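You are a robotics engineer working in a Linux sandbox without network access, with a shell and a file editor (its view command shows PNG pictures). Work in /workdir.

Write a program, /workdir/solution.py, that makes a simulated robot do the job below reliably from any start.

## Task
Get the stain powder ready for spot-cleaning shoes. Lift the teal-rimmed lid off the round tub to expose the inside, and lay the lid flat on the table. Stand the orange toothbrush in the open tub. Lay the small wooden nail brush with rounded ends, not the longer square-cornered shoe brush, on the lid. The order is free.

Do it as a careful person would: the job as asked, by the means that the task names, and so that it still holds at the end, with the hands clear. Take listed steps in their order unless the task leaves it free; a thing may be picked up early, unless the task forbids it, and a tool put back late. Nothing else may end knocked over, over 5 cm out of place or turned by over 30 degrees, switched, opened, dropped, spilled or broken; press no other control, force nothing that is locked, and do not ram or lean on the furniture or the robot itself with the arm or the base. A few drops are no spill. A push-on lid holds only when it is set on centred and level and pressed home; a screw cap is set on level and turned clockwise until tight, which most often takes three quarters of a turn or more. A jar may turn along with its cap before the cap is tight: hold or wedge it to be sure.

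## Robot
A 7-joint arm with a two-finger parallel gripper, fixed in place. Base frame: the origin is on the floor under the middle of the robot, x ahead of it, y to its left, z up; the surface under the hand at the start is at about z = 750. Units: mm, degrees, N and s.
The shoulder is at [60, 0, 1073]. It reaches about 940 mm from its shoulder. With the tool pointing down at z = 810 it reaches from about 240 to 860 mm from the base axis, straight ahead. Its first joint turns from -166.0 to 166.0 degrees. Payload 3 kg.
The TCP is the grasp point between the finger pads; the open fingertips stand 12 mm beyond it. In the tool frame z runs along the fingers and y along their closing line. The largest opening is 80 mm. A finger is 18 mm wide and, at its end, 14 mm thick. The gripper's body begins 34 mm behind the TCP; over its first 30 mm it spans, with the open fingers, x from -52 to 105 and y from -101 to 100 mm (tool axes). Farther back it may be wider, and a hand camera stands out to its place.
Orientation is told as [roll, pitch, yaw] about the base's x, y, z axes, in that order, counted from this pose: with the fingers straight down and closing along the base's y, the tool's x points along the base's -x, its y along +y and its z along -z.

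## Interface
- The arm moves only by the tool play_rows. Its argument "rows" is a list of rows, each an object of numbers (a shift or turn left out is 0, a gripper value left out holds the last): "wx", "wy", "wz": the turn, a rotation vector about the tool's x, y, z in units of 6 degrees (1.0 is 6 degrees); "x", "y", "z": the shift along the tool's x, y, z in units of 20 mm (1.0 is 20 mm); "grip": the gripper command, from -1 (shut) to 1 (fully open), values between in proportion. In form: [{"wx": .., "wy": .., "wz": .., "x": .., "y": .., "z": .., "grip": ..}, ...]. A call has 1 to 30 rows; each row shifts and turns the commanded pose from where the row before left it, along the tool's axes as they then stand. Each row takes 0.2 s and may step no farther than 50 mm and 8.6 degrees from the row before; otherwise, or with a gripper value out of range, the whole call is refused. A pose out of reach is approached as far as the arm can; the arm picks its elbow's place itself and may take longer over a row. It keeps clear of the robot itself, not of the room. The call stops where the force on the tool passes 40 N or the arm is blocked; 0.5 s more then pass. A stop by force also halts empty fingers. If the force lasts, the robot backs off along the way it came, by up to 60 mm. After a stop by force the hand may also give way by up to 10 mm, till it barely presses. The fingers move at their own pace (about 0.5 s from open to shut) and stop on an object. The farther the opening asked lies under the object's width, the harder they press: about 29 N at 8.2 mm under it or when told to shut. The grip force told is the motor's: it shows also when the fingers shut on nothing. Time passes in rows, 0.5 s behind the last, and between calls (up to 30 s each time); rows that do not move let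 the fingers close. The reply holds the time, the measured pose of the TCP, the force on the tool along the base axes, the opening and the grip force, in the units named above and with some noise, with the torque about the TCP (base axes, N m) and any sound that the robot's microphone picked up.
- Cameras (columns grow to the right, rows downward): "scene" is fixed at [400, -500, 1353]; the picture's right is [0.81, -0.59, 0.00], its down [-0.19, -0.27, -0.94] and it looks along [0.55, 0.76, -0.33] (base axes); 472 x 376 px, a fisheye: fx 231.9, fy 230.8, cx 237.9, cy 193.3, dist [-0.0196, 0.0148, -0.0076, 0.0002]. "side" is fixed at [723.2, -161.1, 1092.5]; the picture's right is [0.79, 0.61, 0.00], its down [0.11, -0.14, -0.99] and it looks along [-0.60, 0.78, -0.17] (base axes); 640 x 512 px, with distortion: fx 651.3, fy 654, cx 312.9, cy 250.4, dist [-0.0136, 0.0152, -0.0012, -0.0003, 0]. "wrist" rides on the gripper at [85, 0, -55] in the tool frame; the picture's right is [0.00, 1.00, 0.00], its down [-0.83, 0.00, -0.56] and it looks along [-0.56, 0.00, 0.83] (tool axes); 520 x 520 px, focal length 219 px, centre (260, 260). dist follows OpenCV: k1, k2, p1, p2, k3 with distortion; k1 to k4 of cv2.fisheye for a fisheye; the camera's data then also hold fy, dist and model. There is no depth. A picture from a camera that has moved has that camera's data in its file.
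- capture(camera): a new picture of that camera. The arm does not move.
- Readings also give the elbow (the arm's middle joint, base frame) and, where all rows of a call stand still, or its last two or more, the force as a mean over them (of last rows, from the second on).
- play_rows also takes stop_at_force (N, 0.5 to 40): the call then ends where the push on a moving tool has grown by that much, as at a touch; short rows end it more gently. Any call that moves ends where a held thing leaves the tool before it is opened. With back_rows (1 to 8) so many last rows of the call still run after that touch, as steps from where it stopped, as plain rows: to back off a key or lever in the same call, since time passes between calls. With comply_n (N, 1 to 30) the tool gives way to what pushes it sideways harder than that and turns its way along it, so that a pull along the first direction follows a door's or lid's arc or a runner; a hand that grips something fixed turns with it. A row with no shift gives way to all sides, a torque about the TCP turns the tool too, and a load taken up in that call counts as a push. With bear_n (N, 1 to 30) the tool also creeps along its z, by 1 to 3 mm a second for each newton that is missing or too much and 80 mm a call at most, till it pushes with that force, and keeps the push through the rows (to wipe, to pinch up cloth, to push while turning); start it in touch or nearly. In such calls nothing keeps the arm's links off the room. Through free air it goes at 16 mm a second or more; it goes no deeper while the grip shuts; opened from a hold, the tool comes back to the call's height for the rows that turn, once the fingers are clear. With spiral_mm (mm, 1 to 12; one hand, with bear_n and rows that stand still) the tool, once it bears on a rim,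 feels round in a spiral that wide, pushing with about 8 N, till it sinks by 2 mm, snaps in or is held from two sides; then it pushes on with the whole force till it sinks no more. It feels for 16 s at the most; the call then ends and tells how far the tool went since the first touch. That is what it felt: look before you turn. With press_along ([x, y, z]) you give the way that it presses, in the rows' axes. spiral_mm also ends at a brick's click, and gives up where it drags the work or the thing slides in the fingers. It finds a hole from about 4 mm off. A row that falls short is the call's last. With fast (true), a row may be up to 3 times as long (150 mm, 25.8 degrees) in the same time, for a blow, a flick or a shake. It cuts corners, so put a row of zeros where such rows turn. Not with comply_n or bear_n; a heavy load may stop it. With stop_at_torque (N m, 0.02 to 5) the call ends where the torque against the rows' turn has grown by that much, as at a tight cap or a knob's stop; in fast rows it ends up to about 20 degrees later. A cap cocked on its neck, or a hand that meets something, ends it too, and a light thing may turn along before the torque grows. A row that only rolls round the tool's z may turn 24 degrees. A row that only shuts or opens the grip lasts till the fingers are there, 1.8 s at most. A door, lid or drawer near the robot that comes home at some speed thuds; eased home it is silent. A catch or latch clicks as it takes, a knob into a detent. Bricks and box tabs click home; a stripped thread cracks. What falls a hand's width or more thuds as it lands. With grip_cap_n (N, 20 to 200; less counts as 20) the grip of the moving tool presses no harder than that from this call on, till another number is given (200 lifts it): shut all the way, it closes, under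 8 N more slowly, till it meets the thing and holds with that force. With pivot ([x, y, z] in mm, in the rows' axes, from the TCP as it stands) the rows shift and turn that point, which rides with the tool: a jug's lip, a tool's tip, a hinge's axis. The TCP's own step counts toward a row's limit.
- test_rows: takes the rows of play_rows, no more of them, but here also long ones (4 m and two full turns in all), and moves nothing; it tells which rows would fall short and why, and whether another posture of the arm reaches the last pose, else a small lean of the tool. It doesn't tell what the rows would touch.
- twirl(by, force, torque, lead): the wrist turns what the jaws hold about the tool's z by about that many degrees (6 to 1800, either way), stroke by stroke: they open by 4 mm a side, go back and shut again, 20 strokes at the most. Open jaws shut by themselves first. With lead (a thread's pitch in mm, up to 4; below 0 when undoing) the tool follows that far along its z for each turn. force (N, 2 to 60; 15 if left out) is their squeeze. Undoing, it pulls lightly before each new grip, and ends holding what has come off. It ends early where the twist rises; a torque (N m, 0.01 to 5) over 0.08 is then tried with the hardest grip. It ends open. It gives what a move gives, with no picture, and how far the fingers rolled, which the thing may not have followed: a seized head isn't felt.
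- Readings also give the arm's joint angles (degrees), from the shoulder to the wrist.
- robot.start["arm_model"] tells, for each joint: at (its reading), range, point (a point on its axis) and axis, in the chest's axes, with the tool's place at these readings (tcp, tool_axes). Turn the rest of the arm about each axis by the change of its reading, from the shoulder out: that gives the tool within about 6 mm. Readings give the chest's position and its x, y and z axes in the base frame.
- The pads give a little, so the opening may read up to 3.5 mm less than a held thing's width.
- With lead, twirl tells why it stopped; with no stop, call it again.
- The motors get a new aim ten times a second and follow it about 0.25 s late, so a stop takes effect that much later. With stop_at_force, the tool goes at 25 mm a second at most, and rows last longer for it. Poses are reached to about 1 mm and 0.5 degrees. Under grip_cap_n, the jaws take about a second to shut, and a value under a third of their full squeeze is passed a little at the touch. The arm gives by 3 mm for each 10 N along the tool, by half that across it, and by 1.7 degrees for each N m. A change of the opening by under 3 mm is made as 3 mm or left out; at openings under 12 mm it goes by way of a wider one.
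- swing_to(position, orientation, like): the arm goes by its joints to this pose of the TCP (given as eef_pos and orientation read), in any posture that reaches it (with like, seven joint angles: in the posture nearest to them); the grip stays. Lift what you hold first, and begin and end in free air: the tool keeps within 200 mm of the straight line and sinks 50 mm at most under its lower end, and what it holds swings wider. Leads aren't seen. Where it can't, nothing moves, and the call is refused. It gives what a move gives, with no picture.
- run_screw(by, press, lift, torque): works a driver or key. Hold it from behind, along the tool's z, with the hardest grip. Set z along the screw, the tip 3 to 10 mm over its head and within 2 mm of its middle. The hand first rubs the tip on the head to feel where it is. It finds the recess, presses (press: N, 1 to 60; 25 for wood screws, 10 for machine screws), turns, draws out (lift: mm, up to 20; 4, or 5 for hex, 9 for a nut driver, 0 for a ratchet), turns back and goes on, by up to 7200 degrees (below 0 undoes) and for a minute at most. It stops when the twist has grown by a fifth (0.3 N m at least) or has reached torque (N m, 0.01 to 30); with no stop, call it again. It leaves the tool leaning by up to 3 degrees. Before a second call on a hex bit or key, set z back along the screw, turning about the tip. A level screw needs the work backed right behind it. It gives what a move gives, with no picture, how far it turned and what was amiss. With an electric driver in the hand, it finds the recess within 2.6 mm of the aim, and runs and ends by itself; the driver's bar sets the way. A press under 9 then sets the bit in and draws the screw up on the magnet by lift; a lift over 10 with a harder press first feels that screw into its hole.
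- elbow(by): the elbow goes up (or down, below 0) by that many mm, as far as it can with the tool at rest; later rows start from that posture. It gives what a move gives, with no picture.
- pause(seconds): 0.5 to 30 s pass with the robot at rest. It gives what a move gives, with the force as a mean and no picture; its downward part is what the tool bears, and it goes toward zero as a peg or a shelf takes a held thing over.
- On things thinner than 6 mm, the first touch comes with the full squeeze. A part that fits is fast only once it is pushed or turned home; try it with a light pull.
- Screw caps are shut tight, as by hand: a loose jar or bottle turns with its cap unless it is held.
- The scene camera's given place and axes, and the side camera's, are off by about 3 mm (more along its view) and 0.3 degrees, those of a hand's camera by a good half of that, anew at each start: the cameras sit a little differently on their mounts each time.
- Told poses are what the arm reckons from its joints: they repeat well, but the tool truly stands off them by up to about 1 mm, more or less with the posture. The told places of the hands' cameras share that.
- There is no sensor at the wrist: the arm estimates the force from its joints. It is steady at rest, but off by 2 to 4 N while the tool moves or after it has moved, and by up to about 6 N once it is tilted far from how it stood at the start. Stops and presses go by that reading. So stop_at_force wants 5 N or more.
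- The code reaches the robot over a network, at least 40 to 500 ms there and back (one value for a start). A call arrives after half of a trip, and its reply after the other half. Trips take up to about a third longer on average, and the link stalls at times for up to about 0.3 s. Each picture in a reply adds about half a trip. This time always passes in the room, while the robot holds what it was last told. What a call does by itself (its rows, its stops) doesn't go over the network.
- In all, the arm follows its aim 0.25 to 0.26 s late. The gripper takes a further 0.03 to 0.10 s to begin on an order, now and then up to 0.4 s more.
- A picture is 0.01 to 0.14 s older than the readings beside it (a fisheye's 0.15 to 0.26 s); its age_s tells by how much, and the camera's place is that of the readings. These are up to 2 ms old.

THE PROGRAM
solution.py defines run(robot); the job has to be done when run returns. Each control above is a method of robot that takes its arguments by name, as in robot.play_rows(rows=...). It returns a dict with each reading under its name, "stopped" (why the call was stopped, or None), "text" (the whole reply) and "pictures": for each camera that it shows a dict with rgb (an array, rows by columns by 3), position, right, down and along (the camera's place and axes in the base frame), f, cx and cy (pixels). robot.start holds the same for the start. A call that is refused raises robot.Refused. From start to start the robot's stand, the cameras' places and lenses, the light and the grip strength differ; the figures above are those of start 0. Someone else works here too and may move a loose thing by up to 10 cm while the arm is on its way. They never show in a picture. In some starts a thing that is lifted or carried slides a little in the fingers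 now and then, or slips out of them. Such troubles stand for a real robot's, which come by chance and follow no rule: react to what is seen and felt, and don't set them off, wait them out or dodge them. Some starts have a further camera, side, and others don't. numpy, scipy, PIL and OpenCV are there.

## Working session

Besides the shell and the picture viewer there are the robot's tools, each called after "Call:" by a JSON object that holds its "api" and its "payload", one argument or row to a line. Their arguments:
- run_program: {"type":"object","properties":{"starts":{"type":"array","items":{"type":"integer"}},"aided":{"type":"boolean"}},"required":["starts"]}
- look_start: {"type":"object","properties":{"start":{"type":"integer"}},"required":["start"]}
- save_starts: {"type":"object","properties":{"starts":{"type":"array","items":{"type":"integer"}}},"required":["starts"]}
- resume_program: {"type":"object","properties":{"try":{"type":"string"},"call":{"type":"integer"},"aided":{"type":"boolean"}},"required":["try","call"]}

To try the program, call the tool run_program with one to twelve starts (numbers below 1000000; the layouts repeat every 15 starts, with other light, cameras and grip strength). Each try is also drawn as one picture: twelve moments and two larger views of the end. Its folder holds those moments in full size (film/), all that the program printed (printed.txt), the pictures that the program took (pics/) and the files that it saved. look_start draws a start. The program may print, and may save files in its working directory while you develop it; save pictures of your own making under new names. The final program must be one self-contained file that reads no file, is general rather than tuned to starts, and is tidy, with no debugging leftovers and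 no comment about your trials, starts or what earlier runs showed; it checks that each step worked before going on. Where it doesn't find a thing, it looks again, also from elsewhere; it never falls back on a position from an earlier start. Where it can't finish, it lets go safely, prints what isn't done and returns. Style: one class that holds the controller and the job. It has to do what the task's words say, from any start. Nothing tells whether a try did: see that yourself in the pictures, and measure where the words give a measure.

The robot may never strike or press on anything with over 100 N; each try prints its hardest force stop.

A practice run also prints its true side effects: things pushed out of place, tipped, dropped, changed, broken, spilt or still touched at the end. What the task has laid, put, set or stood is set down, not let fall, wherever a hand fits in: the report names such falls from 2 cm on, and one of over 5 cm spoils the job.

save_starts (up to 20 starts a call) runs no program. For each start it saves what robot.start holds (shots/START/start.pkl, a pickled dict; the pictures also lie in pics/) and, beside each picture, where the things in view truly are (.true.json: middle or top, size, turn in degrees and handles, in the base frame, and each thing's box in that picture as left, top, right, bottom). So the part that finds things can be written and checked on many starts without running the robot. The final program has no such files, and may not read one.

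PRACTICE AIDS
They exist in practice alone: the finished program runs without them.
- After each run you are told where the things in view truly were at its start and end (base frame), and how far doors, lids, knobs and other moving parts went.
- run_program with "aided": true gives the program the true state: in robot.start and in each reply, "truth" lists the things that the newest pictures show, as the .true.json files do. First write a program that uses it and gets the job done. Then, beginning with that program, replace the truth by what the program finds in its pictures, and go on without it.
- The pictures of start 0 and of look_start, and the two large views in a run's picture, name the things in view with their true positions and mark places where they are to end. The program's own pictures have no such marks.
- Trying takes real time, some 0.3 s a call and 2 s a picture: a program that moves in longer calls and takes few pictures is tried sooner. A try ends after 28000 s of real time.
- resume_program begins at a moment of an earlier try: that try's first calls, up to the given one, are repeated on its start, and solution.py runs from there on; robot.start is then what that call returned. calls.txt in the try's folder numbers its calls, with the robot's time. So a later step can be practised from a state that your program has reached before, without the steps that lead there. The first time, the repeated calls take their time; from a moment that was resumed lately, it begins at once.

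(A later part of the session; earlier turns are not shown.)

View /tmp/m_wrist.png

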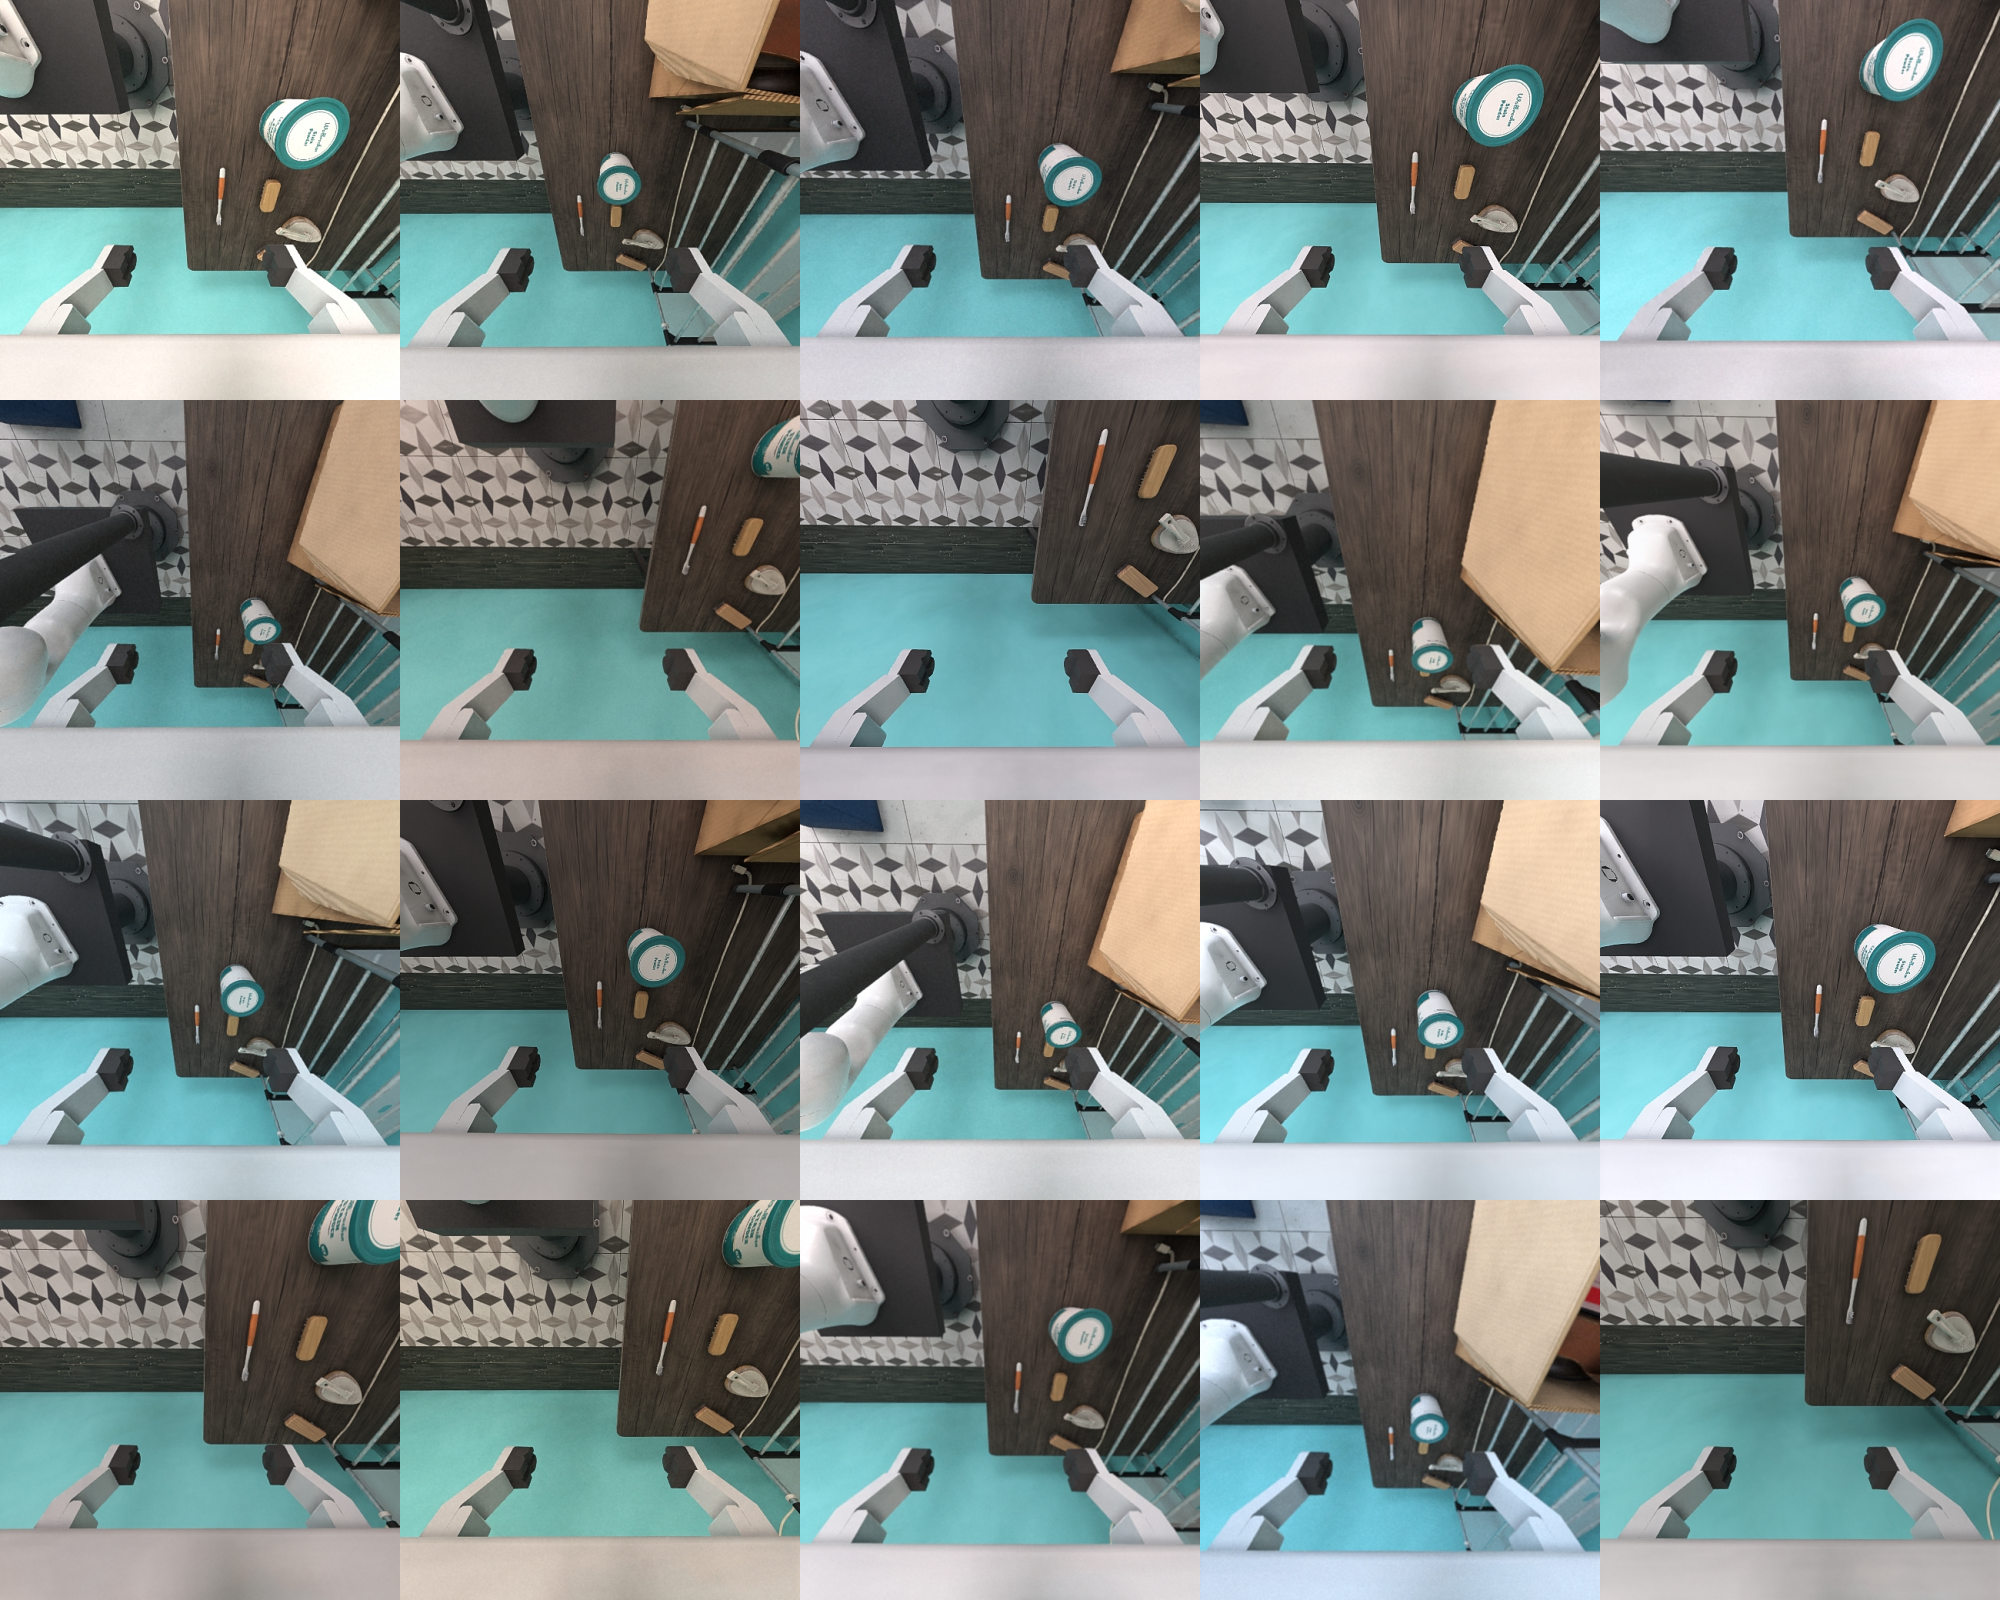

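View /tmp/m_side.png

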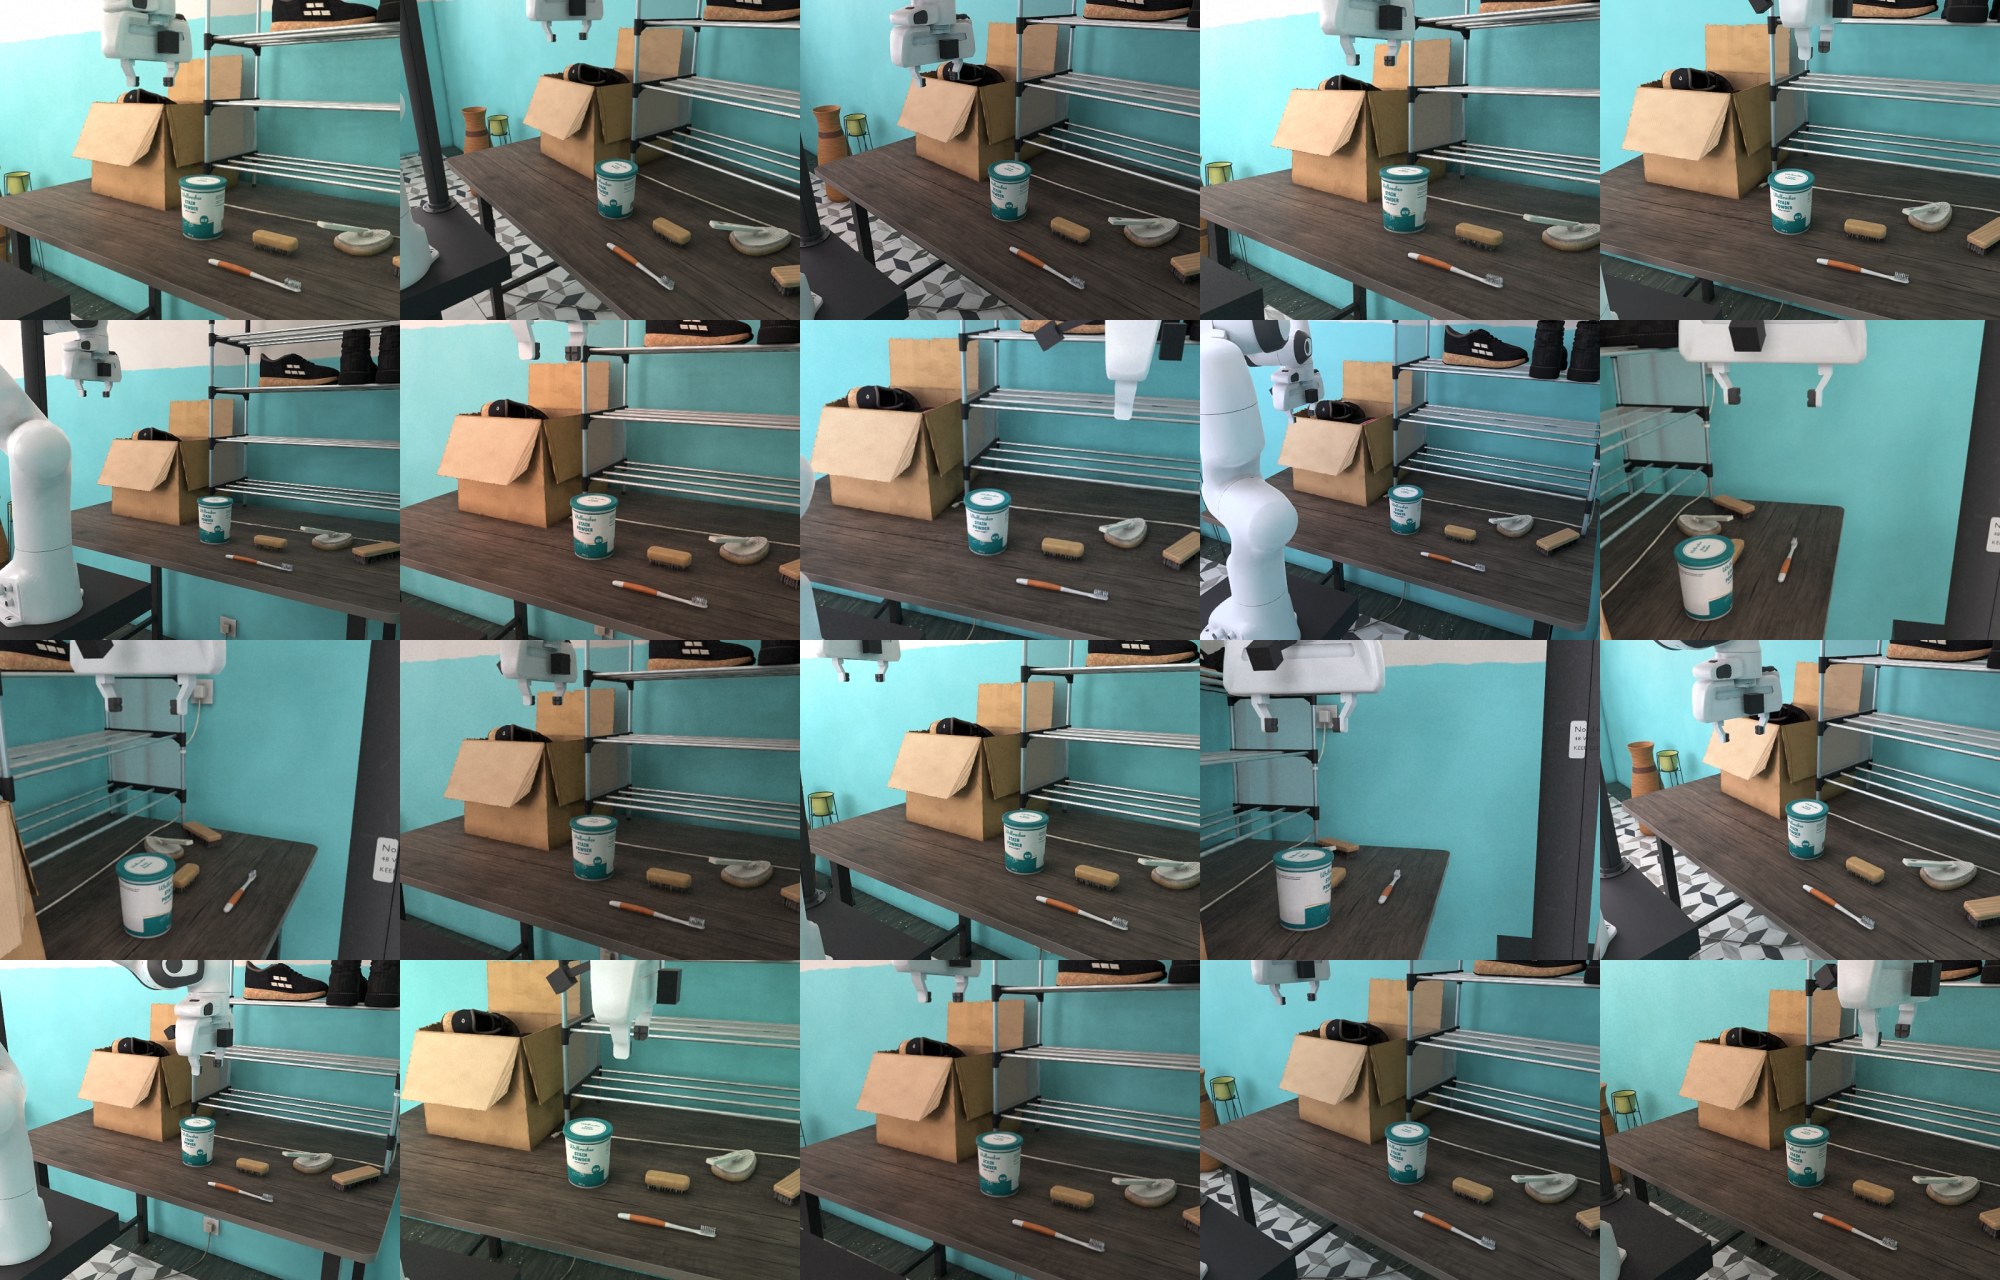

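```bash
cd /workdir && python3 -c "
import pickle,json,glob
for s in range(20):
    d=pickle.load(open(f'shots/{s}/start.pkl','rb'))
    print(s,d['eef_pos'],d['orientation'],d['chest position'],d['joint angles'],list(d['pictures']), d['pictures']['side']['position'], d['pictures']['wrist']['f'], d['pictures']['wrist'].get('dist'))
    seen={}
    for f in glob.glob(f'shots/{s}/pics/*.true.json'):
        for t in json.load(open(f))['things']:
            seen[t['name']]=t
    for n,t in sorted(seen.items()):
        print('    ',[v for k,v in t.items() if k!='box'])
"; cat shots/1/pics/000_side.true.json
```

```text
0 [195.2, 391.6, 1100.9] [0.1, 0.0, 0.0] [-0.1, 0.1, 1073.1] [70.4, -24.7, 0.5, 139.6, 0.3, 65.0, 70.7] ['scene', 'wrist', 'side'] [ 723.2 -161.1 1092.5] 219.0 None
     ['lid', [180.0, 570.0, 874.0], [112.0, 112.0, 10.0], 0.0, 0, [869.0, 879.0]]
     ['nail brush', [360.0, 580.0, 767.0], [95.0, 36.0, 34.0], 0.0, 0, [750.0, 784.0]]
     ['stain powder tub', [180.0, 570.0, 813.0], [104.0, 104.0, 125.0], 0.0, 0, [750.0, 875.0]]
     ['toothbrush', [380.0, 450.0, 758.0], [190.0, 15.0, 17.0], 0.0, 0, [750.0, 767.0], [[342.0, 450.0, 754.0]]]
1 [51.5, 470.6, 1192.1] [0.0, 0.0, -0.1] [0.1, -0.1, 1073.0] [56.8, -19.3, 29.5, 118.4, 9.5, 78.6, 83.0] ['scene', 'wrist', 'side'] [ 818.8  -72.7 1248. ] 219.0 None
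     ['front box flap', [-185.0, 580.0, 954.0], [[-196.0, 551.0, 884.0]], 'turns', [1.0, 0.02, 0.01], [-322.0, 611.0, 1038.0], 0.1, [-245.0, 0.0]]
     ['lid', [180.0, 520.0, 874.0], [112.0, 112.0, 10.0], 0.0, 0, [869.0, 879.0]]
     ['nail brush', [360.0, 530.0, 767.0], [95.0, 36.0, 34.0], 0.0, 0, [750.0, 784.0]]
     ['navy deck shoe', [-113.0, 730.0, 870.0], [281.0, 104.0, 92.0], 87.0, 71, [734.0, 1006.0]]
     ['right box flap', [4.0, 794.0, 955.0], [[14.0, 792.0, 886.0]], 'turns', [0.08, 1.0, -0.01], [-20.0, 621.0, 1040.0], 0.1, [-255.0, 0.0]]
     ['stain powder tub', [180.0, 520.0, 813.0], [104.0, 104.0, 125.0], 0.0, 0, [750.0, 875.0]]
     ['tan sandal', [-73.0, 759.0, 971.0], [248.0, 91.0, 58.0], 71.0, 25, [899.0, 1043.0]]
     ['toothbrush', [380.0, 400.0, 758.0], [190.0, 15.0, 17.0], 0.0, 0, [750.0, 767.0], [[342.0, 400.0, 754.0]]]
2 [48.7, 422.9, 1118.6] [-0.1, 0.0, 0.0] [0.1, 0.0, 1072.9] [62.8, -26.4, 25.4, 135.8, 11.7, 68.9, 81.5] ['scene', 'wrist', 'side'] [ 683.5  -91.1 1279.2] 219.0 None
     ['front box flap', [-235.0, 630.0, 954.0], [[-246.0, 601.0, 884.0]], 'turns', [1.0, 0.02, 0.01], [-372.0, 661.0, 1038.0], 0.1, [-245.0, 0.0]]
     ['lid', [130.0, 570.0, 874.0], [112.0, 112.0, 10.0], 0.0, 0, [869.0, 879.0]]
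     ['nail brush', [310.0, 580.0, 767.0], [95.0, 36.0, 34.0], 0.0, 0, [750.0, 784.0]]
     ['stain powder tub', [130.0, 570.0, 813.0], [104.0, 104.0, 125.0], 0.0, 0, [750.0, 875.0]]
     ['toothbrush', [330.0, 450.0, 758.0], [190.0, 15.0, 17.0], 0.0, 0, [750.0, 767.0], [[292.0, 450.0, 754.0]]]
3 [236.2, 410.5, 1110.0] [0.0, 0.0, 0.0] [0.0, -0.2, 1072.8] [66.2, -19.2, 0.5, 133.3, 0.2, 65.9, 66.7] ['scene', 'wrist', 'side'] [ 744.1 -145.  1090. ] 219.0 None
     ['lid', [180.0, 570.0, 874.0], [112.0, 112.0, 10.0], 0.0, 0, [869.0, 879.0]]
     ['nail brush', [360.0, 580.0, 767.0], [95.0, 36.0, 34.0], 0.0, 0, [750.0, 784.0]]
     ['stain powder tub', [180.0, 570.0, 813.0], [104.0, 104.0, 125.0], 0.0, 0, [750.0, 875.0]]
     ['toothbrush', [380.0, 450.0, 758.0], [190.0, 15.0, 17.0], 0.0, 0, [750.0, 767.0], [[342.0, 450.0, 754.0]]]
4 [294.9, 335.2, 1194.6] [0.0, 0.1, -0.2] [0.1, -0.1, 1073.0] [51.4, -27.3, 2.9, 127.9, 1.5, 79.4, 53.9] ['scene', 'wrist', 'side'] [ 494.8 -280.6 1261.6] 219.0 None
     ['lid', [180.0, 520.0, 874.0], [112.0, 112.0, 10.0], 0.0, 0, [869.0, 879.0]]
     ['nail brush', [360.0, 530.0, 767.0], [95.0, 36.0, 34.0], 0.0, 0, [750.0, 784.0]]
     ['stain powder tub', [180.0, 520.0, 813.0], [104.0, 104.0, 125.0], 0.0, 0, [750.0, 875.0]]
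     ['toothbrush', [380.0, 400.0, 758.0], [190.0, 15.0, 17.0], 0.0, 0, [750.0, 767.0], [[342.0, 400.0, 754.0]]]
5 [-162.7, 371.6, 1196.2] [0.1, 0.1, 0.0] [0.1, 0.2, 1073.0] [56.7, -39.4, 47.9, 122.5, 28.3, 86.6, 95.5] ['scene', 'wrist', 'side'] [ 773.7 -538.8 1148.5] 219.0 None
     ['front box flap', [-235.0, 630.0, 954.0], [[-246.0, 601.0, 884.0]], 'turns', [1.0, 0.02, 0.01], [-372.0, 661.0, 1038.0], 0.1, [-245.0, 0.0]]
     ['lid', [130.0, 570.0, 874.0], [112.0, 112.0, 10.0], 0.0, 0, [869.0, 879.0]]
     ['nail brush', [310.0, 580.0, 767.0], [95.0, 36.0, 34.0], 0.0, 0, [750.0, 784.0]]
     ['stain powder tub', [130.0, 570.0, 813.0], [104.0, 104.0, 125.0], 0.0, 0, [750.0, 875.0]]
     ['toothbrush', [330.0, 450.0, 758.0], [190.0, 15.0, 17.0], 0.0, 0, [750.0, 767.0], [[292.0, 450.0, 754.0]]]
6 [328.9, 183.8, 1191.8] [0.2, 0.1, -0.1] [0.1, -0.1, 1073.0] [26.6, -42.8, 5.4, 139.2, 3.9, 83.5, 30.3] ['scene', 'wrist', 'side'] [ 609.3 -249.6 1172.9] 219.0 None
     ['lid', [180.0, 570.0, 874.0], [112.0, 112.0, 10.0], 0.0, 0, [869.0, 879.0]]
     ['nail brush', [360.0, 580.0, 767.0], [95.0, 36.0, 34.0], 0.0, 0, [750.0, 784.0]]
     ['stain powder tub', [180.0, 570.0, 813.0], [104.0, 104.0, 125.0], 0.0, 0, [750.0, 875.0]]
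     ['toothbrush', [380.0, 450.0, 758.0], [190.0, 15.0, 17.0], 0.0, 0, [750.0, 767.0], [[342.0, 450.0, 754.0]]]
7 [468.0, 177.4, 1195.9] [0.0, 0.0, 0.0] [0.1, 0.2, 1073.0] [21.4, -20.9, 1.8, 122.3, 0.6, 78.7, 22.9] ['scene', 'wrist', 'side'] [ 475.6 -332.6 1297.5] 219.0 None
     ['lid', [180.0, 520.0, 874.0], [112.0, 112.0, 10.0], 0.0, 0, [869.0, 879.0]]
     ['nail brush', [360.0, 530.0, 767.0], [95.0, 36.0, 34.0], 0.0, 0, [750.0, 784.0]]
     ['stain powder tub', [180.0, 520.0, 813.0], [104.0, 104.0, 125.0], 0.0, 0, [750.0, 875.0]]
     ['toothbrush', [380.0, 400.0, 758.0], [190.0, 15.0, 17.0], 0.0, 0, [750.0, 767.0], [[342.0, 400.0, 754.0]]]
8 [-177.6, 484.3, 1103.8] [-0.1, 0.0, 0.0] [0.1, 0.1, 1072.9] [68.1, -4.0, 47.0, 116.8, 3.2, 66.1, 113.7] ['scene', 'wrist', 'side'] [ 632.  -531.4 1439.1] 219.0 None
     ['black trainer', [-278.0, 877.0, 1009.0], [290.0, 117.0, 122.0], 78.0, 73, [899.0, 1118.0]]
     ['cardboard box', [-237.0, 836.0, 894.0], [367.0, 383.0, 288.0], 0.0, 0, [750.0, 1038.0]]
     ['front box flap', [-235.0, 630.0, 954.0], [[-246.0, 601.0, 884.0]], 'turns', [1.0, 0.02, 0.01], [-372.0, 661.0, 1038.0], 0.1, [-245.0, 0.0]]
     ['lid', [130.0, 570.0, 874.0], [112.0, 112.0, 10.0], 0.0, 0, [869.0, 879.0]]
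     ['nail brush', [310.0, 580.0, 767.0], [95.0, 36.0, 34.0], 0.0, 0, [750.0, 784.0]]
     ['navy deck shoe', [-345.0, 772.0, 879.0], [281.0, 104.0, 92.0], -85.0, 41, [756.0, 1002.0]]
     ['red trainer', [-238.0, 854.0, 943.0], [299.0, 110.0, 128.0], 76.0, 74, [859.0, 1027.0]]
     ['right box flap', [-46.0, 844.0, 955.0], [[-36.0, 842.0, 886.0]], 'turns', [0.08, 1.0, -0.01], [-70.0, 671.0, 1040.0], 0.1, [-255.0, 0.0]]
     ['stain powder tub', [130.0, 570.0, 813.0], [104.0, 104.0, 125.0], 0.0, 0, [750.0, 875.0]]
     ['tan sandal', [-123.0, 809.0, 971.0], [248.0, 91.0, 58.0], 71.0, 25, [899.0, 1043.0]]
     ['toothbrush', [330.0, 450.0, 758.0], [190.0, 15.0, 17.0], 0.0, 0, [750.0, 767.0], [[292.0, 450.0, 754.0]]]
9 [-72.1, 389.8, 1190.7] [0.1, 0.0, -0.1] [-0.1, 0.1, 1073.0] [89.6, -28.1, 15.5, 128.1, 7.3, 79.1, 102.0] ['scene', 'wrist', 'side'] [-541.6  281.2 1256.9] 219.0 None
     ['front box flap', [-235.0, 630.0, 954.0], [[-246.0, 601.0, 884.0]], 'turns', [1.0, 0.02, 0.01], [-372.0, 661.0, 1038.0], 0.1, [-245.0, 0.0]]
     ['lid', [130.0, 570.0, 874.0], [112.0, 112.0, 10.0], 0.0, 0, [869.0, 879.0]]
     ['nail brush', [310.0, 580.0, 767.0], [95.0, 36.0, 34.0], 0.0, 0, [750.0, 784.0]]
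     ['stain powder tub', [130.0, 570.0, 813.0], [104.0, 104.0, 125.0], 0.0, 0, [750.0, 875.0]]
     ['toothbrush', [330.0, 450.0, 758.0], [190.0, 15.0, 17.0], 0.0, 0, [750.0, 767.0], [[292.0, 450.0, 754.0]]]
10 [-29.6, 460.8, 1182.2] [0.0, 0.0, 0.0] [0.1, -0.0, 1072.9] [48.6, -24.5, 44.0, 119.6, 17.1, 79.0, 86.6] ['scene', 'wrist', 'side'] [-486.8  170.9 1216. ] 219.0 None
     ['front box flap', [-235.0, 630.0, 954.0], [[-246.0, 601.0, 884.0]], 'turns', [1.0, 0.02, 0.01], [-372.0, 661.0, 1038.0], 0.1, [-245.0, 0.0]]
     ['lid', [130.0, 570.0, 874.0], [112.0, 112.0, 10.0], 0.0, 0, [869.0, 879.0]]
     ['nail brush', [310.0, 580.0, 767.0], [95.0, 36.0, 34.0], 0.0, 0, [750.0, 784.0]]
     ['right box flap', [-46.0, 844.0, 955.0], [[-36.0, 842.0, 886.0]], 'turns', [0.08, 1.0, -0.01], [-70.0, 671.0, 1040.0], 0.1, [-255.0, 0.0]]
     ['stain powder tub', [130.0, 570.0, 813.0], [104.0, 104.0, 125.0], 0.0, 0, [750.0, 875.0]]
     ['tan sandal', [-123.0, 809.0, 971.0], [248.0, 91.0, 58.0], 71.0, 25, [899.0, 1043.0]]
     ['toothbrush', [330.0, 450.0, 758.0], [190.0, 15.0, 17.0], 0.0, 0, [750.0, 767.0], [[292.0, 450.0, 754.0]]]
11 [83.0, 455.1, 1148.3] [0.0, 0.0, 0.0] [-0.1, 0.1, 1073.0] [65.4, -19.8, 19.1, 127.0, 6.7, 71.9, 81.4] ['scene', 'wrist', 'side'] [ 583.  -217.1 1135.7] 219.0 None
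     ['front box flap', [-235.0, 630.0, 954.0], [[-246.0, 601.0, 884.0]], 'turns', [1.0, 0.02, 0.01], [-372.0, 661.0, 1038.0], 0.1, [-245.0, 0.0]]
     ['lid', [130.0, 570.0, 874.0], [112.0, 112.0, 10.0], 0.0, 0, [869.0, 879.0]]
     ['nail brush', [310.0, 580.0, 767.0], [95.0, 36.0, 34.0], 0.0, 0, [750.0, 784.0]]
     ['stain powder tub', [130.0, 570.0, 813.0], [104.0, 104.0, 125.0], 0.0, 0, [750.0, 875.0]]
     ['toothbrush', [330.0, 450.0, 758.0], [190.0, 15.0, 17.0], 0.0, 0, [750.0, 767.0], [[292.0, 450.0, 754.0]]]
12 [-174.6, 372.1, 1195.8] [0.0, 0.0, 0.0] [0.1, 0.1, 1072.8] [57.5, -38.0, 48.9, 121.5, 27.6, 86.2, 97.6] ['scene', 'wrist', 'side'] [ 614.2 -211.5 1171.3] 219.0 None
     ['front box flap', [-235.0, 630.0, 954.0], [[-246.0, 601.0, 884.0]], 'turns', [1.0, 0.02, 0.01], [-372.0, 661.0, 1038.0], 0.1, [-245.0, 0.0]]
     ['lid', [130.0, 570.0, 874.0], [112.0, 112.0, 10.0], 0.0, 0, [869.0, 879.0]]
     ['nail brush', [310.0, 580.0, 767.0], [95.0, 36.0, 34.0], 0.0, 0, [750.0, 784.0]]
     ['stain powder tub', [130.0, 570.0, 813.0], [104.0, 104.0, 125.0], 0.0, 0, [750.0, 875.0]]
     ['toothbrush', [330.0, 450.0, 758.0], [190.0, 15.0, 17.0], 0.0, 0, [750.0, 767.0], [[292.0, 450.0, 754.0]]]
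13 [-78.6, 469.9, 1111.7] [-0.1, 0.0, -0.1] [0.1, 0.2, 1073.1] [56.6, -17.0, 45.9, 125.2, 13.2, 67.5, 96.2] ['scene', 'wrist', 'side'] [-583.2  250.7 1098.1] 219.0 None
     ['front box flap', [-235.0, 630.0, 954.0], [[-246.0, 601.0, 884.0]], 'turns', [1.0, 0.02, 0.01], [-372.0, 661.0, 1038.0], 0.1, [-245.0, 0.0]]
     ['lid', [130.0, 570.0, 874.0], [112.0, 112.0, 10.0], 0.0, 0, [869.0, 879.0]]
     ['nail brush', [310.0, 580.0, 767.0], [95.0, 36.0, 34.0], 0.0, 0, [750.0, 784.0]]
     ['red trainer', [-238.0, 854.0, 943.0], [299.0, 110.0, 128.0], 76.0, 74, [859.0, 1027.0]]
     ['right box flap', [-46.0, 844.0, 955.0], [[-36.0, 842.0, 886.0]], 'turns', [0.08, 1.0, -0.01], [-70.0, 671.0, 1040.0], 0.1, [-255.0, 0.0]]
     ['stain powder tub', [130.0, 570.0, 813.0], [104.0, 104.0, 125.0], 0.0, 0, [750.0, 875.0]]
     ['tan sandal', [-123.0, 809.0, 971.0], [248.0, 91.0, 58.0], 71.0, 25, [899.0, 1043.0]]
     ['toothbrush', [330.0, 450.0, 758.0], [190.0, 15.0, 17.0], 0.0, 0, [750.0, 767.0], [[292.0, 450.0, 754.0]]]
14 [101.2, 400.3, 1095.3] [0.0, 0.0, 0.0] [0.1, 0.0, 1073.0] [74.2, -26.9, 9.0, 142.0, 4.5, 64.8, 80.3] ['scene', 'wrist', 'side'] [ 714.3  -63.3 1277.4] 219.0 None
     ['front box flap', [-235.0, 630.0, 954.0], [[-246.0, 601.0, 884.0]], 'turns', [1.0, 0.02, 0.01], [-372.0, 661.0, 1038.0], 0.1, [-245.0, 0.0]]
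     ['lid', [130.0, 570.0, 874.0], [112.0, 112.0, 10.0], 0.0, 0, [869.0, 879.0]]
     ['nail brush', [310.0, 580.0, 767.0], [95.0, 36.0, 34.0], 0.0, 0, [750.0, 784.0]]
     ['stain powder tub', [130.0, 570.0, 813.0], [104.0, 104.0, 125.0], 0.0, 0, [750.0, 875.0]]
     ['toothbrush', [330.0, 450.0, 758.0], [190.0, 15.0, 17.0], 0.0, 0, [750.0, 767.0], [[292.0, 450.0, 754.0]]]
15 [346.8, 329.2, 1110.1] [0.1, -0.1, 0.2] [0.0, 0.1, 1073.0] [47.6, -21.0, 1.2, 135.0, 0.5, 65.8, 48.3] ['scene', 'wrist', 'side'] [ 799.  -486.2 1293. ] 219.0 None
     ['lid', [180.0, 570.0, 874.0], [112.0, 112.0, 10.0], 0.0, 0, [869.0, 879.0]]
     ['nail brush', [360.0, 580.0, 767.0], [95.0, 36.0, 34.0], 0.0, 0, [750.0, 784.0]]
     ['stain powder tub', [180.0, 570.0, 813.0], [104.0, 104.0, 125.0], 0.0, 0, [750.0, 875.0]]
     ['toothbrush', [380.0, 450.0, 758.0], [190.0, 15.0, 17.0], 0.0, 0, [750.0, 767.0], [[342.0, 450.0, 754.0]]]
16 [343.7, 227.7, 1151.1] [0.0, 0.0, 0.0] [-0.0, 0.0, 1073.0] [37.0, -35.6, 1.5, 140.6, 0.9, 75.0, 37.9] ['scene', 'wrist', 'side'] [ 466.  -286.  1270.4] 219.0 None
     ['lid', [180.0, 520.0, 874.0], [112.0, 112.0, 10.0], 0.0, 0, [869.0, 879.0]]
     ['nail brush', [360.0, 530.0, 767.0], [95.0, 36.0, 34.0], 0.0, 0, [750.0, 784.0]]
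     ['stain powder tub', [180.0, 520.0, 813.0], [104.0, 104.0, 125.0], 0.0, 0, [750.0, 875.0]]
     ['toothbrush', [380.0, 400.0, 758.0], [190.0, 15.0, 17.0], 0.0, 0, [750.0, 767.0], [[342.0, 400.0, 754.0]]]
17 [121.9, 389.6, 1195.0] [0.1, 0.0, 0.0] [0.0, -0.0, 1073.1] [77.5, -29.9, 2.7, 130.0, 1.4, 79.8, 79.6] ['scene', 'wrist', 'side'] [ 597.7 -195.1 1183.8] 219.0 None
     ['lid', [130.0, 570.0, 874.0], [112.0, 112.0, 10.0], 0.0, 0, [869.0, 879.0]]
     ['nail brush', [310.0, 580.0, 767.0], [95.0, 36.0, 34.0], 0.0, 0, [750.0, 784.0]]
     ['stain powder tub', [130.0, 570.0, 813.0], [104.0, 104.0, 125.0], 0.0, 0, [750.0, 875.0]]
     ['toothbrush', [330.0, 450.0, 758.0], [190.0, 15.0, 17.0], 0.0, 0, [750.0, 767.0], [[292.0, 450.0, 754.0]]]
18 [-82.6, 483.4, 1180.9] [0.0, 0.0, 0.0] [0.1, -0.1, 1072.9] [57.3, -15.2, 44.0, 114.0, 10.8, 77.2, 97.8] ['scene', 'wrist', 'side'] [ 676.9 -143.2 1286.5] 219.0 None
     ['front box flap', [-185.0, 630.0, 954.0], [[-196.0, 601.0, 884.0]], 'turns', [1.0, 0.02, 0.01], [-322.0, 661.0, 1038.0], 0.1, [-245.0, 0.0]]
     ['lid', [180.0, 570.0, 874.0], [112.0, 112.0, 10.0], 0.0, 0, [869.0, 879.0]]
     ['nail brush', [360.0, 580.0, 767.0], [95.0, 36.0, 34.0], 0.0, 0, [750.0, 784.0]]
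     ['navy deck shoe', [-113.0, 780.0, 870.0], [281.0, 104.0, 92.0], 87.0, 71, [734.0, 1006.0]]
     ['red trainer', [-188.0, 854.0, 943.0], [299.0, 110.0, 128.0], 76.0, 74, [859.0, 1027.0]]
     ['right box flap', [4.0, 844.0, 955.0], [[14.0, 842.0, 886.0]], 'turns', [0.08, 1.0, -0.01], [-20.0, 671.0, 1040.0], 0.1, [-255.0, 0.0]]
     ['stain powder tub', [180.0, 570.0, 813.0], [104.0, 104.0, 125.0], 0.0, 0, [750.0, 875.0]]
     ['tan sandal', [-73.0, 809.0, 971.0], [248.0, 91.0, 58.0], 71.0, 25, [899.0, 1043.0]]
     ['toothbrush', [380.0, 450.0, 758.0], [190.0, 15.0, 17.0], 0.0, 0, [750.0, 767.0], [[342.0, 450.0, 754.0]]]
19 [477.6, 276.5, 1168.2] [0.0, -0.1, 0.0] [-0.0, 0.0, 1072.9] [33.0, -11.0, 0.5, 116.6, 0.1, 74.3, 33.5] ['scene', 'wrist', 'side'] [ 681.5 -194.3 1237.4] 219.0 None
     ['lid', [180.0, 520.0, 874.0], [112.0, 112.0, 10.0], 0.0, 0, [869.0, 879.0]]
     ['nail brush', [360.0, 530.0, 767.0], [95.0, 36.0, 34.0], 0.0, 0, [750.0, 784.0]]
     ['stain powder tub', [180.0, 520.0, 813.0], [104.0, 104.0, 125.0], 0.0, 0, [750.0, 875.0]]
     ['toothbrush', [380.0, 400.0, 758.0], [190.0, 15.0, 17.0], 0.0, 0, [750.0, 767.0], [[342.0, 400.0, 754.0]]]
{"time_s": 0.0, "things": [{"name": "stain powder tub", "centre": [180.0, 520.0, 813.0], "size": [104.0, 104.0, 125.0], "yaw": 0.0, "tilt": 0, "foot_top_z": [750.0, 875.0], "box": [315, 278, 378, 351]}, {"name": "toothbrush", "centre": [380.0, 400.0, 758.0], "size": [190.0, 15.0, 17.0], "yaw": 0.0, "tilt": 0, "foot_top_z": [750.0, 767.0], "handles": [[342.0, 400.0, 754.0]], "box": [331, 388, 439, 464]}, {"name": "nail brush", "centre": [360.0, 530.0, 767.0], "size": [95.0, 36.0, 34.0], "yaw": 0.0, "tilt": 0, "foot_top_z": [750.0, 784.0], "box": [404, 348, 465, 396]}, {"name": "lid", "centre": [180.0, 520.0, 874.0],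 "size": [112.0, 112.0, 10.0], "yaw": 0.0, "tilt": 0, "foot_top_z": [869.0, 879.0], "box": [312, 254, 381, 286]}, {"name": "front box flap", "centre": [-185.0, 580.0, 954.0], "handles": [[-196.0, 551.0, 884.0]], "moves": "turns", "axis": [1.0, 0.02, 0.01], "pivot": [-322.0, 611.0, 1038.0], "now": 0.1, "shut_open": [-245.0, 0.0], "box": [196, 122, 311, 226]}, {"name": "tan sandal", "centre": [-73.0, 759.0, 971.0], "size": [248.0, 91.0, 58.0], "yaw": 71.0, "tilt": 25, "foot_top_z": [899.0, 1043.0]}, {"name": "right box flap", "centre": [4.0, 794.0, 955.0], "handles": [[14.0, 792.0, 886.0]], "moves": "turns", "axis": [0.08, 1.0, -0.01], "pivot": [-20.0, 621.0, 1040.0], "now": 0.1, "shut_open": [-255.0, 0.0], "box": [314, 127, 447, 231]}, {"name": "navy deck shoe", "centre": [-113.0, 730.0, 870.0], "size": [281.0, 104.0, 92.0], "yaw": 87.0, "tilt": 71, "foot_top_z": [734.0, 1006.0]}]}
```

```bash
cd /workdir && python3 -c "
import cv2,numpy as np
a=cv2.imread('shots/16/pics/000_side.png')[240:380,250:400]
b=cv2.imread('shots/3/pics/000_wrist.png')[70:210,315:465]
c=cv2.imread('shots/13/pics/000_side.png')[325:465,90:240]
d=cv2.imread('shots/3/pics/000_side.png')[255:395,250:400]
r=[cv2.resize(x,None,fx=5,fy=5,interpolation=cv2.INTER_CUBIC) for x in (a,b,c,d)]
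cv2.imwrite('/tmp/z.png',np.vstack([np.hstack(r[:2]),np.hstack(r[2:])]))
"
```

```text
(no output)
```

View /tmp/z.png

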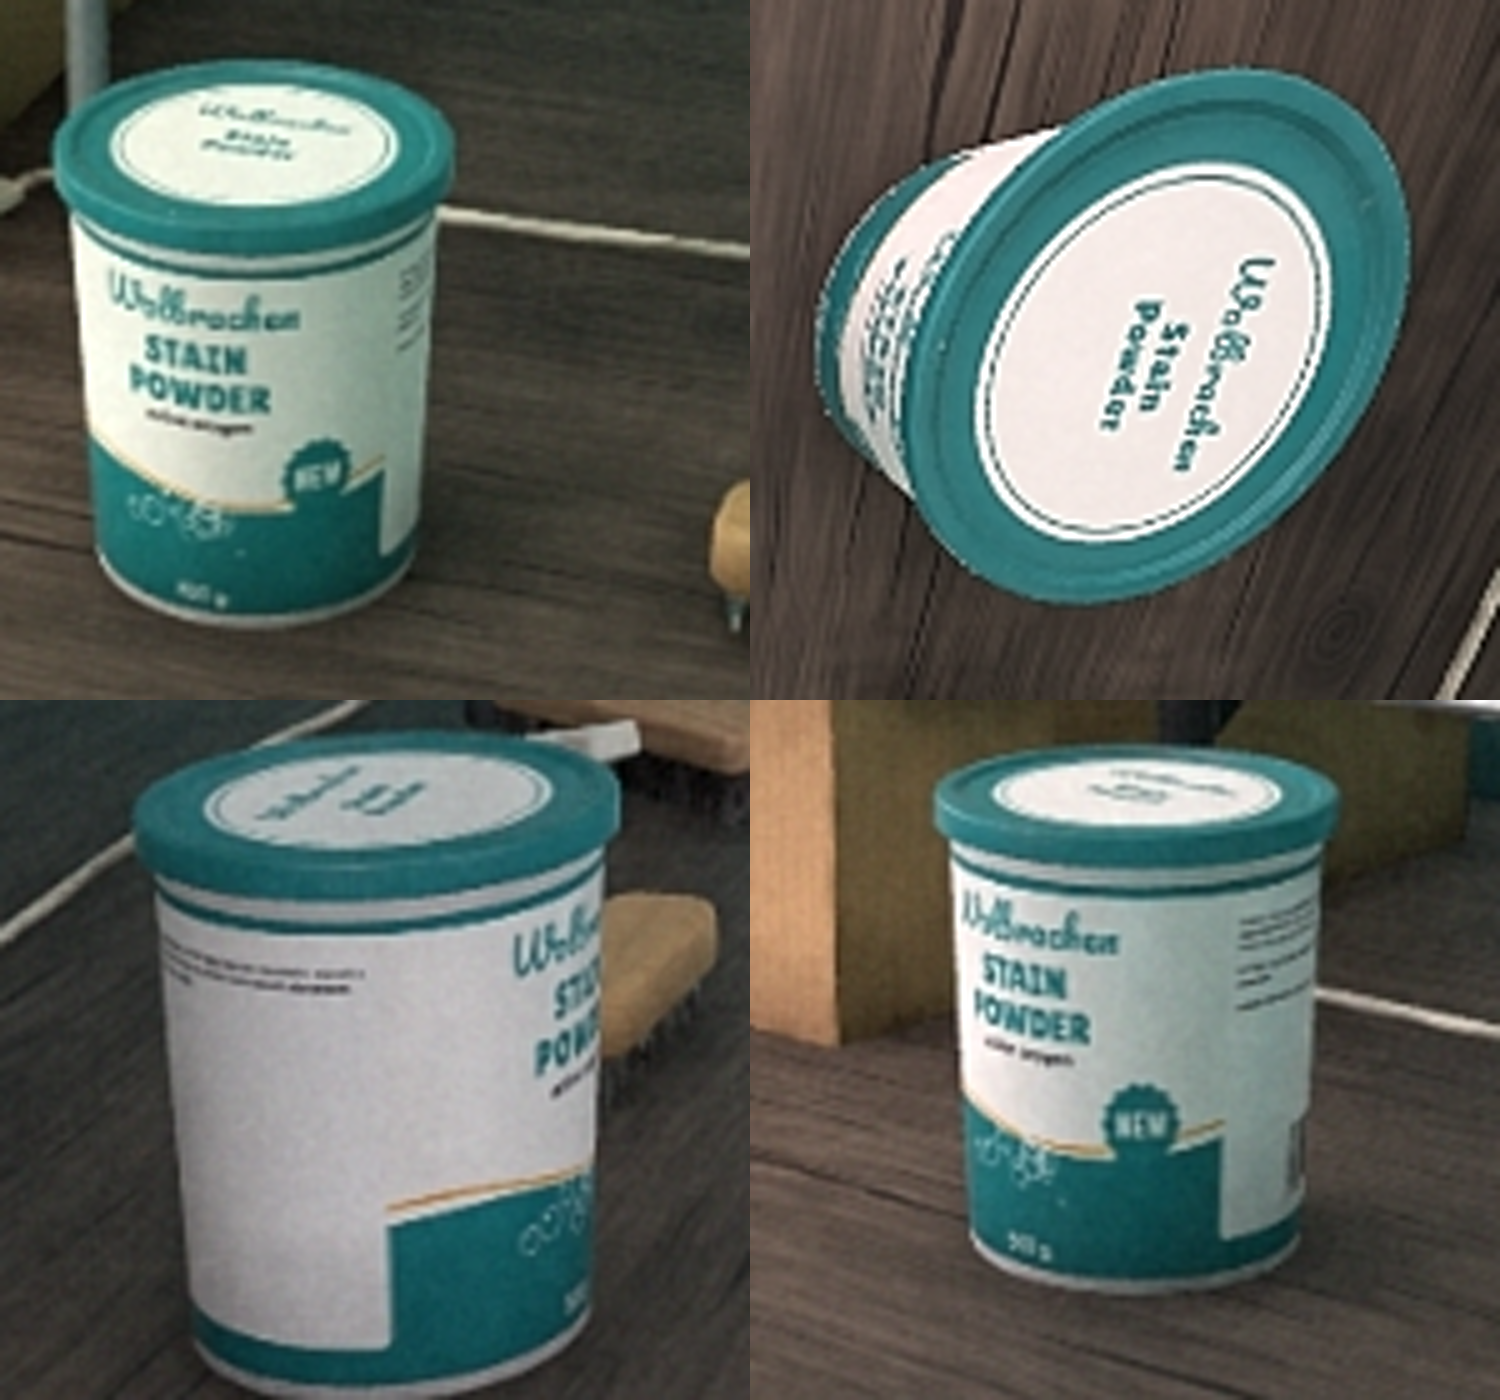

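```bash
mkdir -p /workdir/dev && cd /workdir && cat > dev/lib.py <<'EOF'
import numpy as np, cv2, pickle
from scipy.spatial.transform import Rotation as Rot
np.set_printoptions(precision=1, suppress=True, linewidth=160)
R0 = np.diag([-1., 1., -1.])
def R_from(o): return Rot.from_euler('xyz', o, degrees=True).as_matrix() @ R0
def o_from(R): return Rot.from_matrix(R @ R0).as_euler('xyz', degrees=True)
def rot(axis, deg):
    a=np.array(axis,float); return Rot.from_rotvec(a/np.linalg.norm(a)*np.radians(deg)).as_matrix()
def down(yaw=0): return rot([0,0,1],yaw) @ R0
def frame(z,y):
    z=np.array(z,float); z/=np.linalg.norm(z); y=np.array(y,float); y-=z*(y@z); y/=np.linalg.norm(y)
    return np.column_stack([np.cross(y,z),y,z])
class B:
    def __init__(s, robot):
        s.r=robot; s.last=robot.start; s.n=0; s.shots=[]
    @property
    def p(s): return np.array(s.last['eef_pos'],float)
    @property
    def R(s): return R_from(s.last['orientation'])
    def log(s,tag):
        l=s.last
        print(tag,'t',l['time_s'],'p',l['eef_pos'],'o',l['orientation'],'F',l['wrist_force'],'w',l['gripper_width'],'ff',l['finger_force'],'q',l['joint angles'],'stop',l['stopped'], [x for x in l['text'].split('\n') if 'sound' in x.lower()])
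    def rows(s,p,R,step=40,turn=8,p0=None,Ra=None):
        p0=s.p if p0 is None else p0; Ra=s.R if Ra is None else Ra
        p=np.array(p,float); rv=Rot.from_matrix(Ra.T@R).as_rotvec()
        n=int(max(1,np.ceil(np.linalg.norm(p-p0)/step),np.ceil(np.degrees(np.linalg.norm(rv))/turn)))
        out=[]
        for k in range(n):
            Rk=Ra@Rot.from_rotvec(rv*k/n).as_matrix()
            d=Rk.T@(p-p0)/n/20; w=np.degrees(rv)/n/6
            out.append(dict(x=d[0],y=d[1],z=d[2],wx=w[0],wy=w[1],wz=w[2]))
        return [{k:float(v) for k,v in r.items()} for r in out]
    def move(s,p,R=None,step=40,turn=8,tag='move',**kw):
        rows=s.rows(p,s.R if R is None else R,step,turn)
        for i in range(0,len(rows),30):
            s.last=s.r.play_rows(rows=rows[i:i+30],**kw)
            if s.last['stopped']: break
        if tag: s.log(tag)
        return s.last
    def grip(s,w,**kw):
        s.last=s.r.play_rows(rows=[dict(grip=float(np.clip(w/40-1,-1,1)))],**kw); s.log('grip %s'%w)
    def swing(s,p,R,like=None):
        kw={} if like is None else dict(like=[float(x) for x in like])
        s.last=s.r.swing_to(position=[float(x) for x in p],orientation=[float(x) for x in o_from(R)],**kw); s.log('swing')
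    def cap(s,cam='wrist',name=None):
        s.last=s.r.capture(camera=cam); pic=s.last['pictures'][cam]
        name=name or 'c%02d'%s.n; s.n+=1
        cv2.imwrite('my_%s_%s.png'%(name,cam),pic['rgb'][...,::-1])
        pickle.dump((pic,s.last.get('truth'),{k:v for k,v in s.last.items() if k not in('pictures',)}),open('my_%s_%s.pkl'%(name,cam),'wb'))
        return pic
    def truth(s,name,src=None):
        t=(src or s.last).get('truth')
        if isinstance(t,dict): t=t.get('things',t)
        for x in t or []:
            if x['name']==name: return x
EOF
cat > dev/e1.py <<'EOF'
def run(robot):
    b=B(robot)
    print(robot.start['truth'])
    L=np.array(b.truth('lid')['centre'])
    b.move([L[0]+60,L[1]-120,1080],down(0)); print(b.last['text'], list(b.last['pictures']))
    b.move([L[0]+120,L[1]-120,1080],down(0)@rot([0,1,0],34)); b.cap()
    b.move([L[0]+60,L[1]-120,1080],down(0)@rot([0,1,0],-0)); b.cap()
    b.move([L[0]+20,L[1],930],down(0)); b.cap()
    b.move([L[0]+20,L[1],900],down(0)); b.cap()
    b.grip(0); b.cap()
    for dx in (0,-25,-40,-50,-58):
        b.move([L[0]+dx,L[1],900],down(0))
        b.move([L[0]+dx,L[1],880],down(0),step=1,stop_at_force=5,tag='probe %d'%dx)
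        print(b.last['text'])
        b.cap('side')
        b.move([L[0]+dx,L[1],900],down(0))
    b.move([L[0],L[1]-100,1000],down(0))
EOF
cat dev/lib.py dev/e1.py > solution.py
```

```text
(no output)
```

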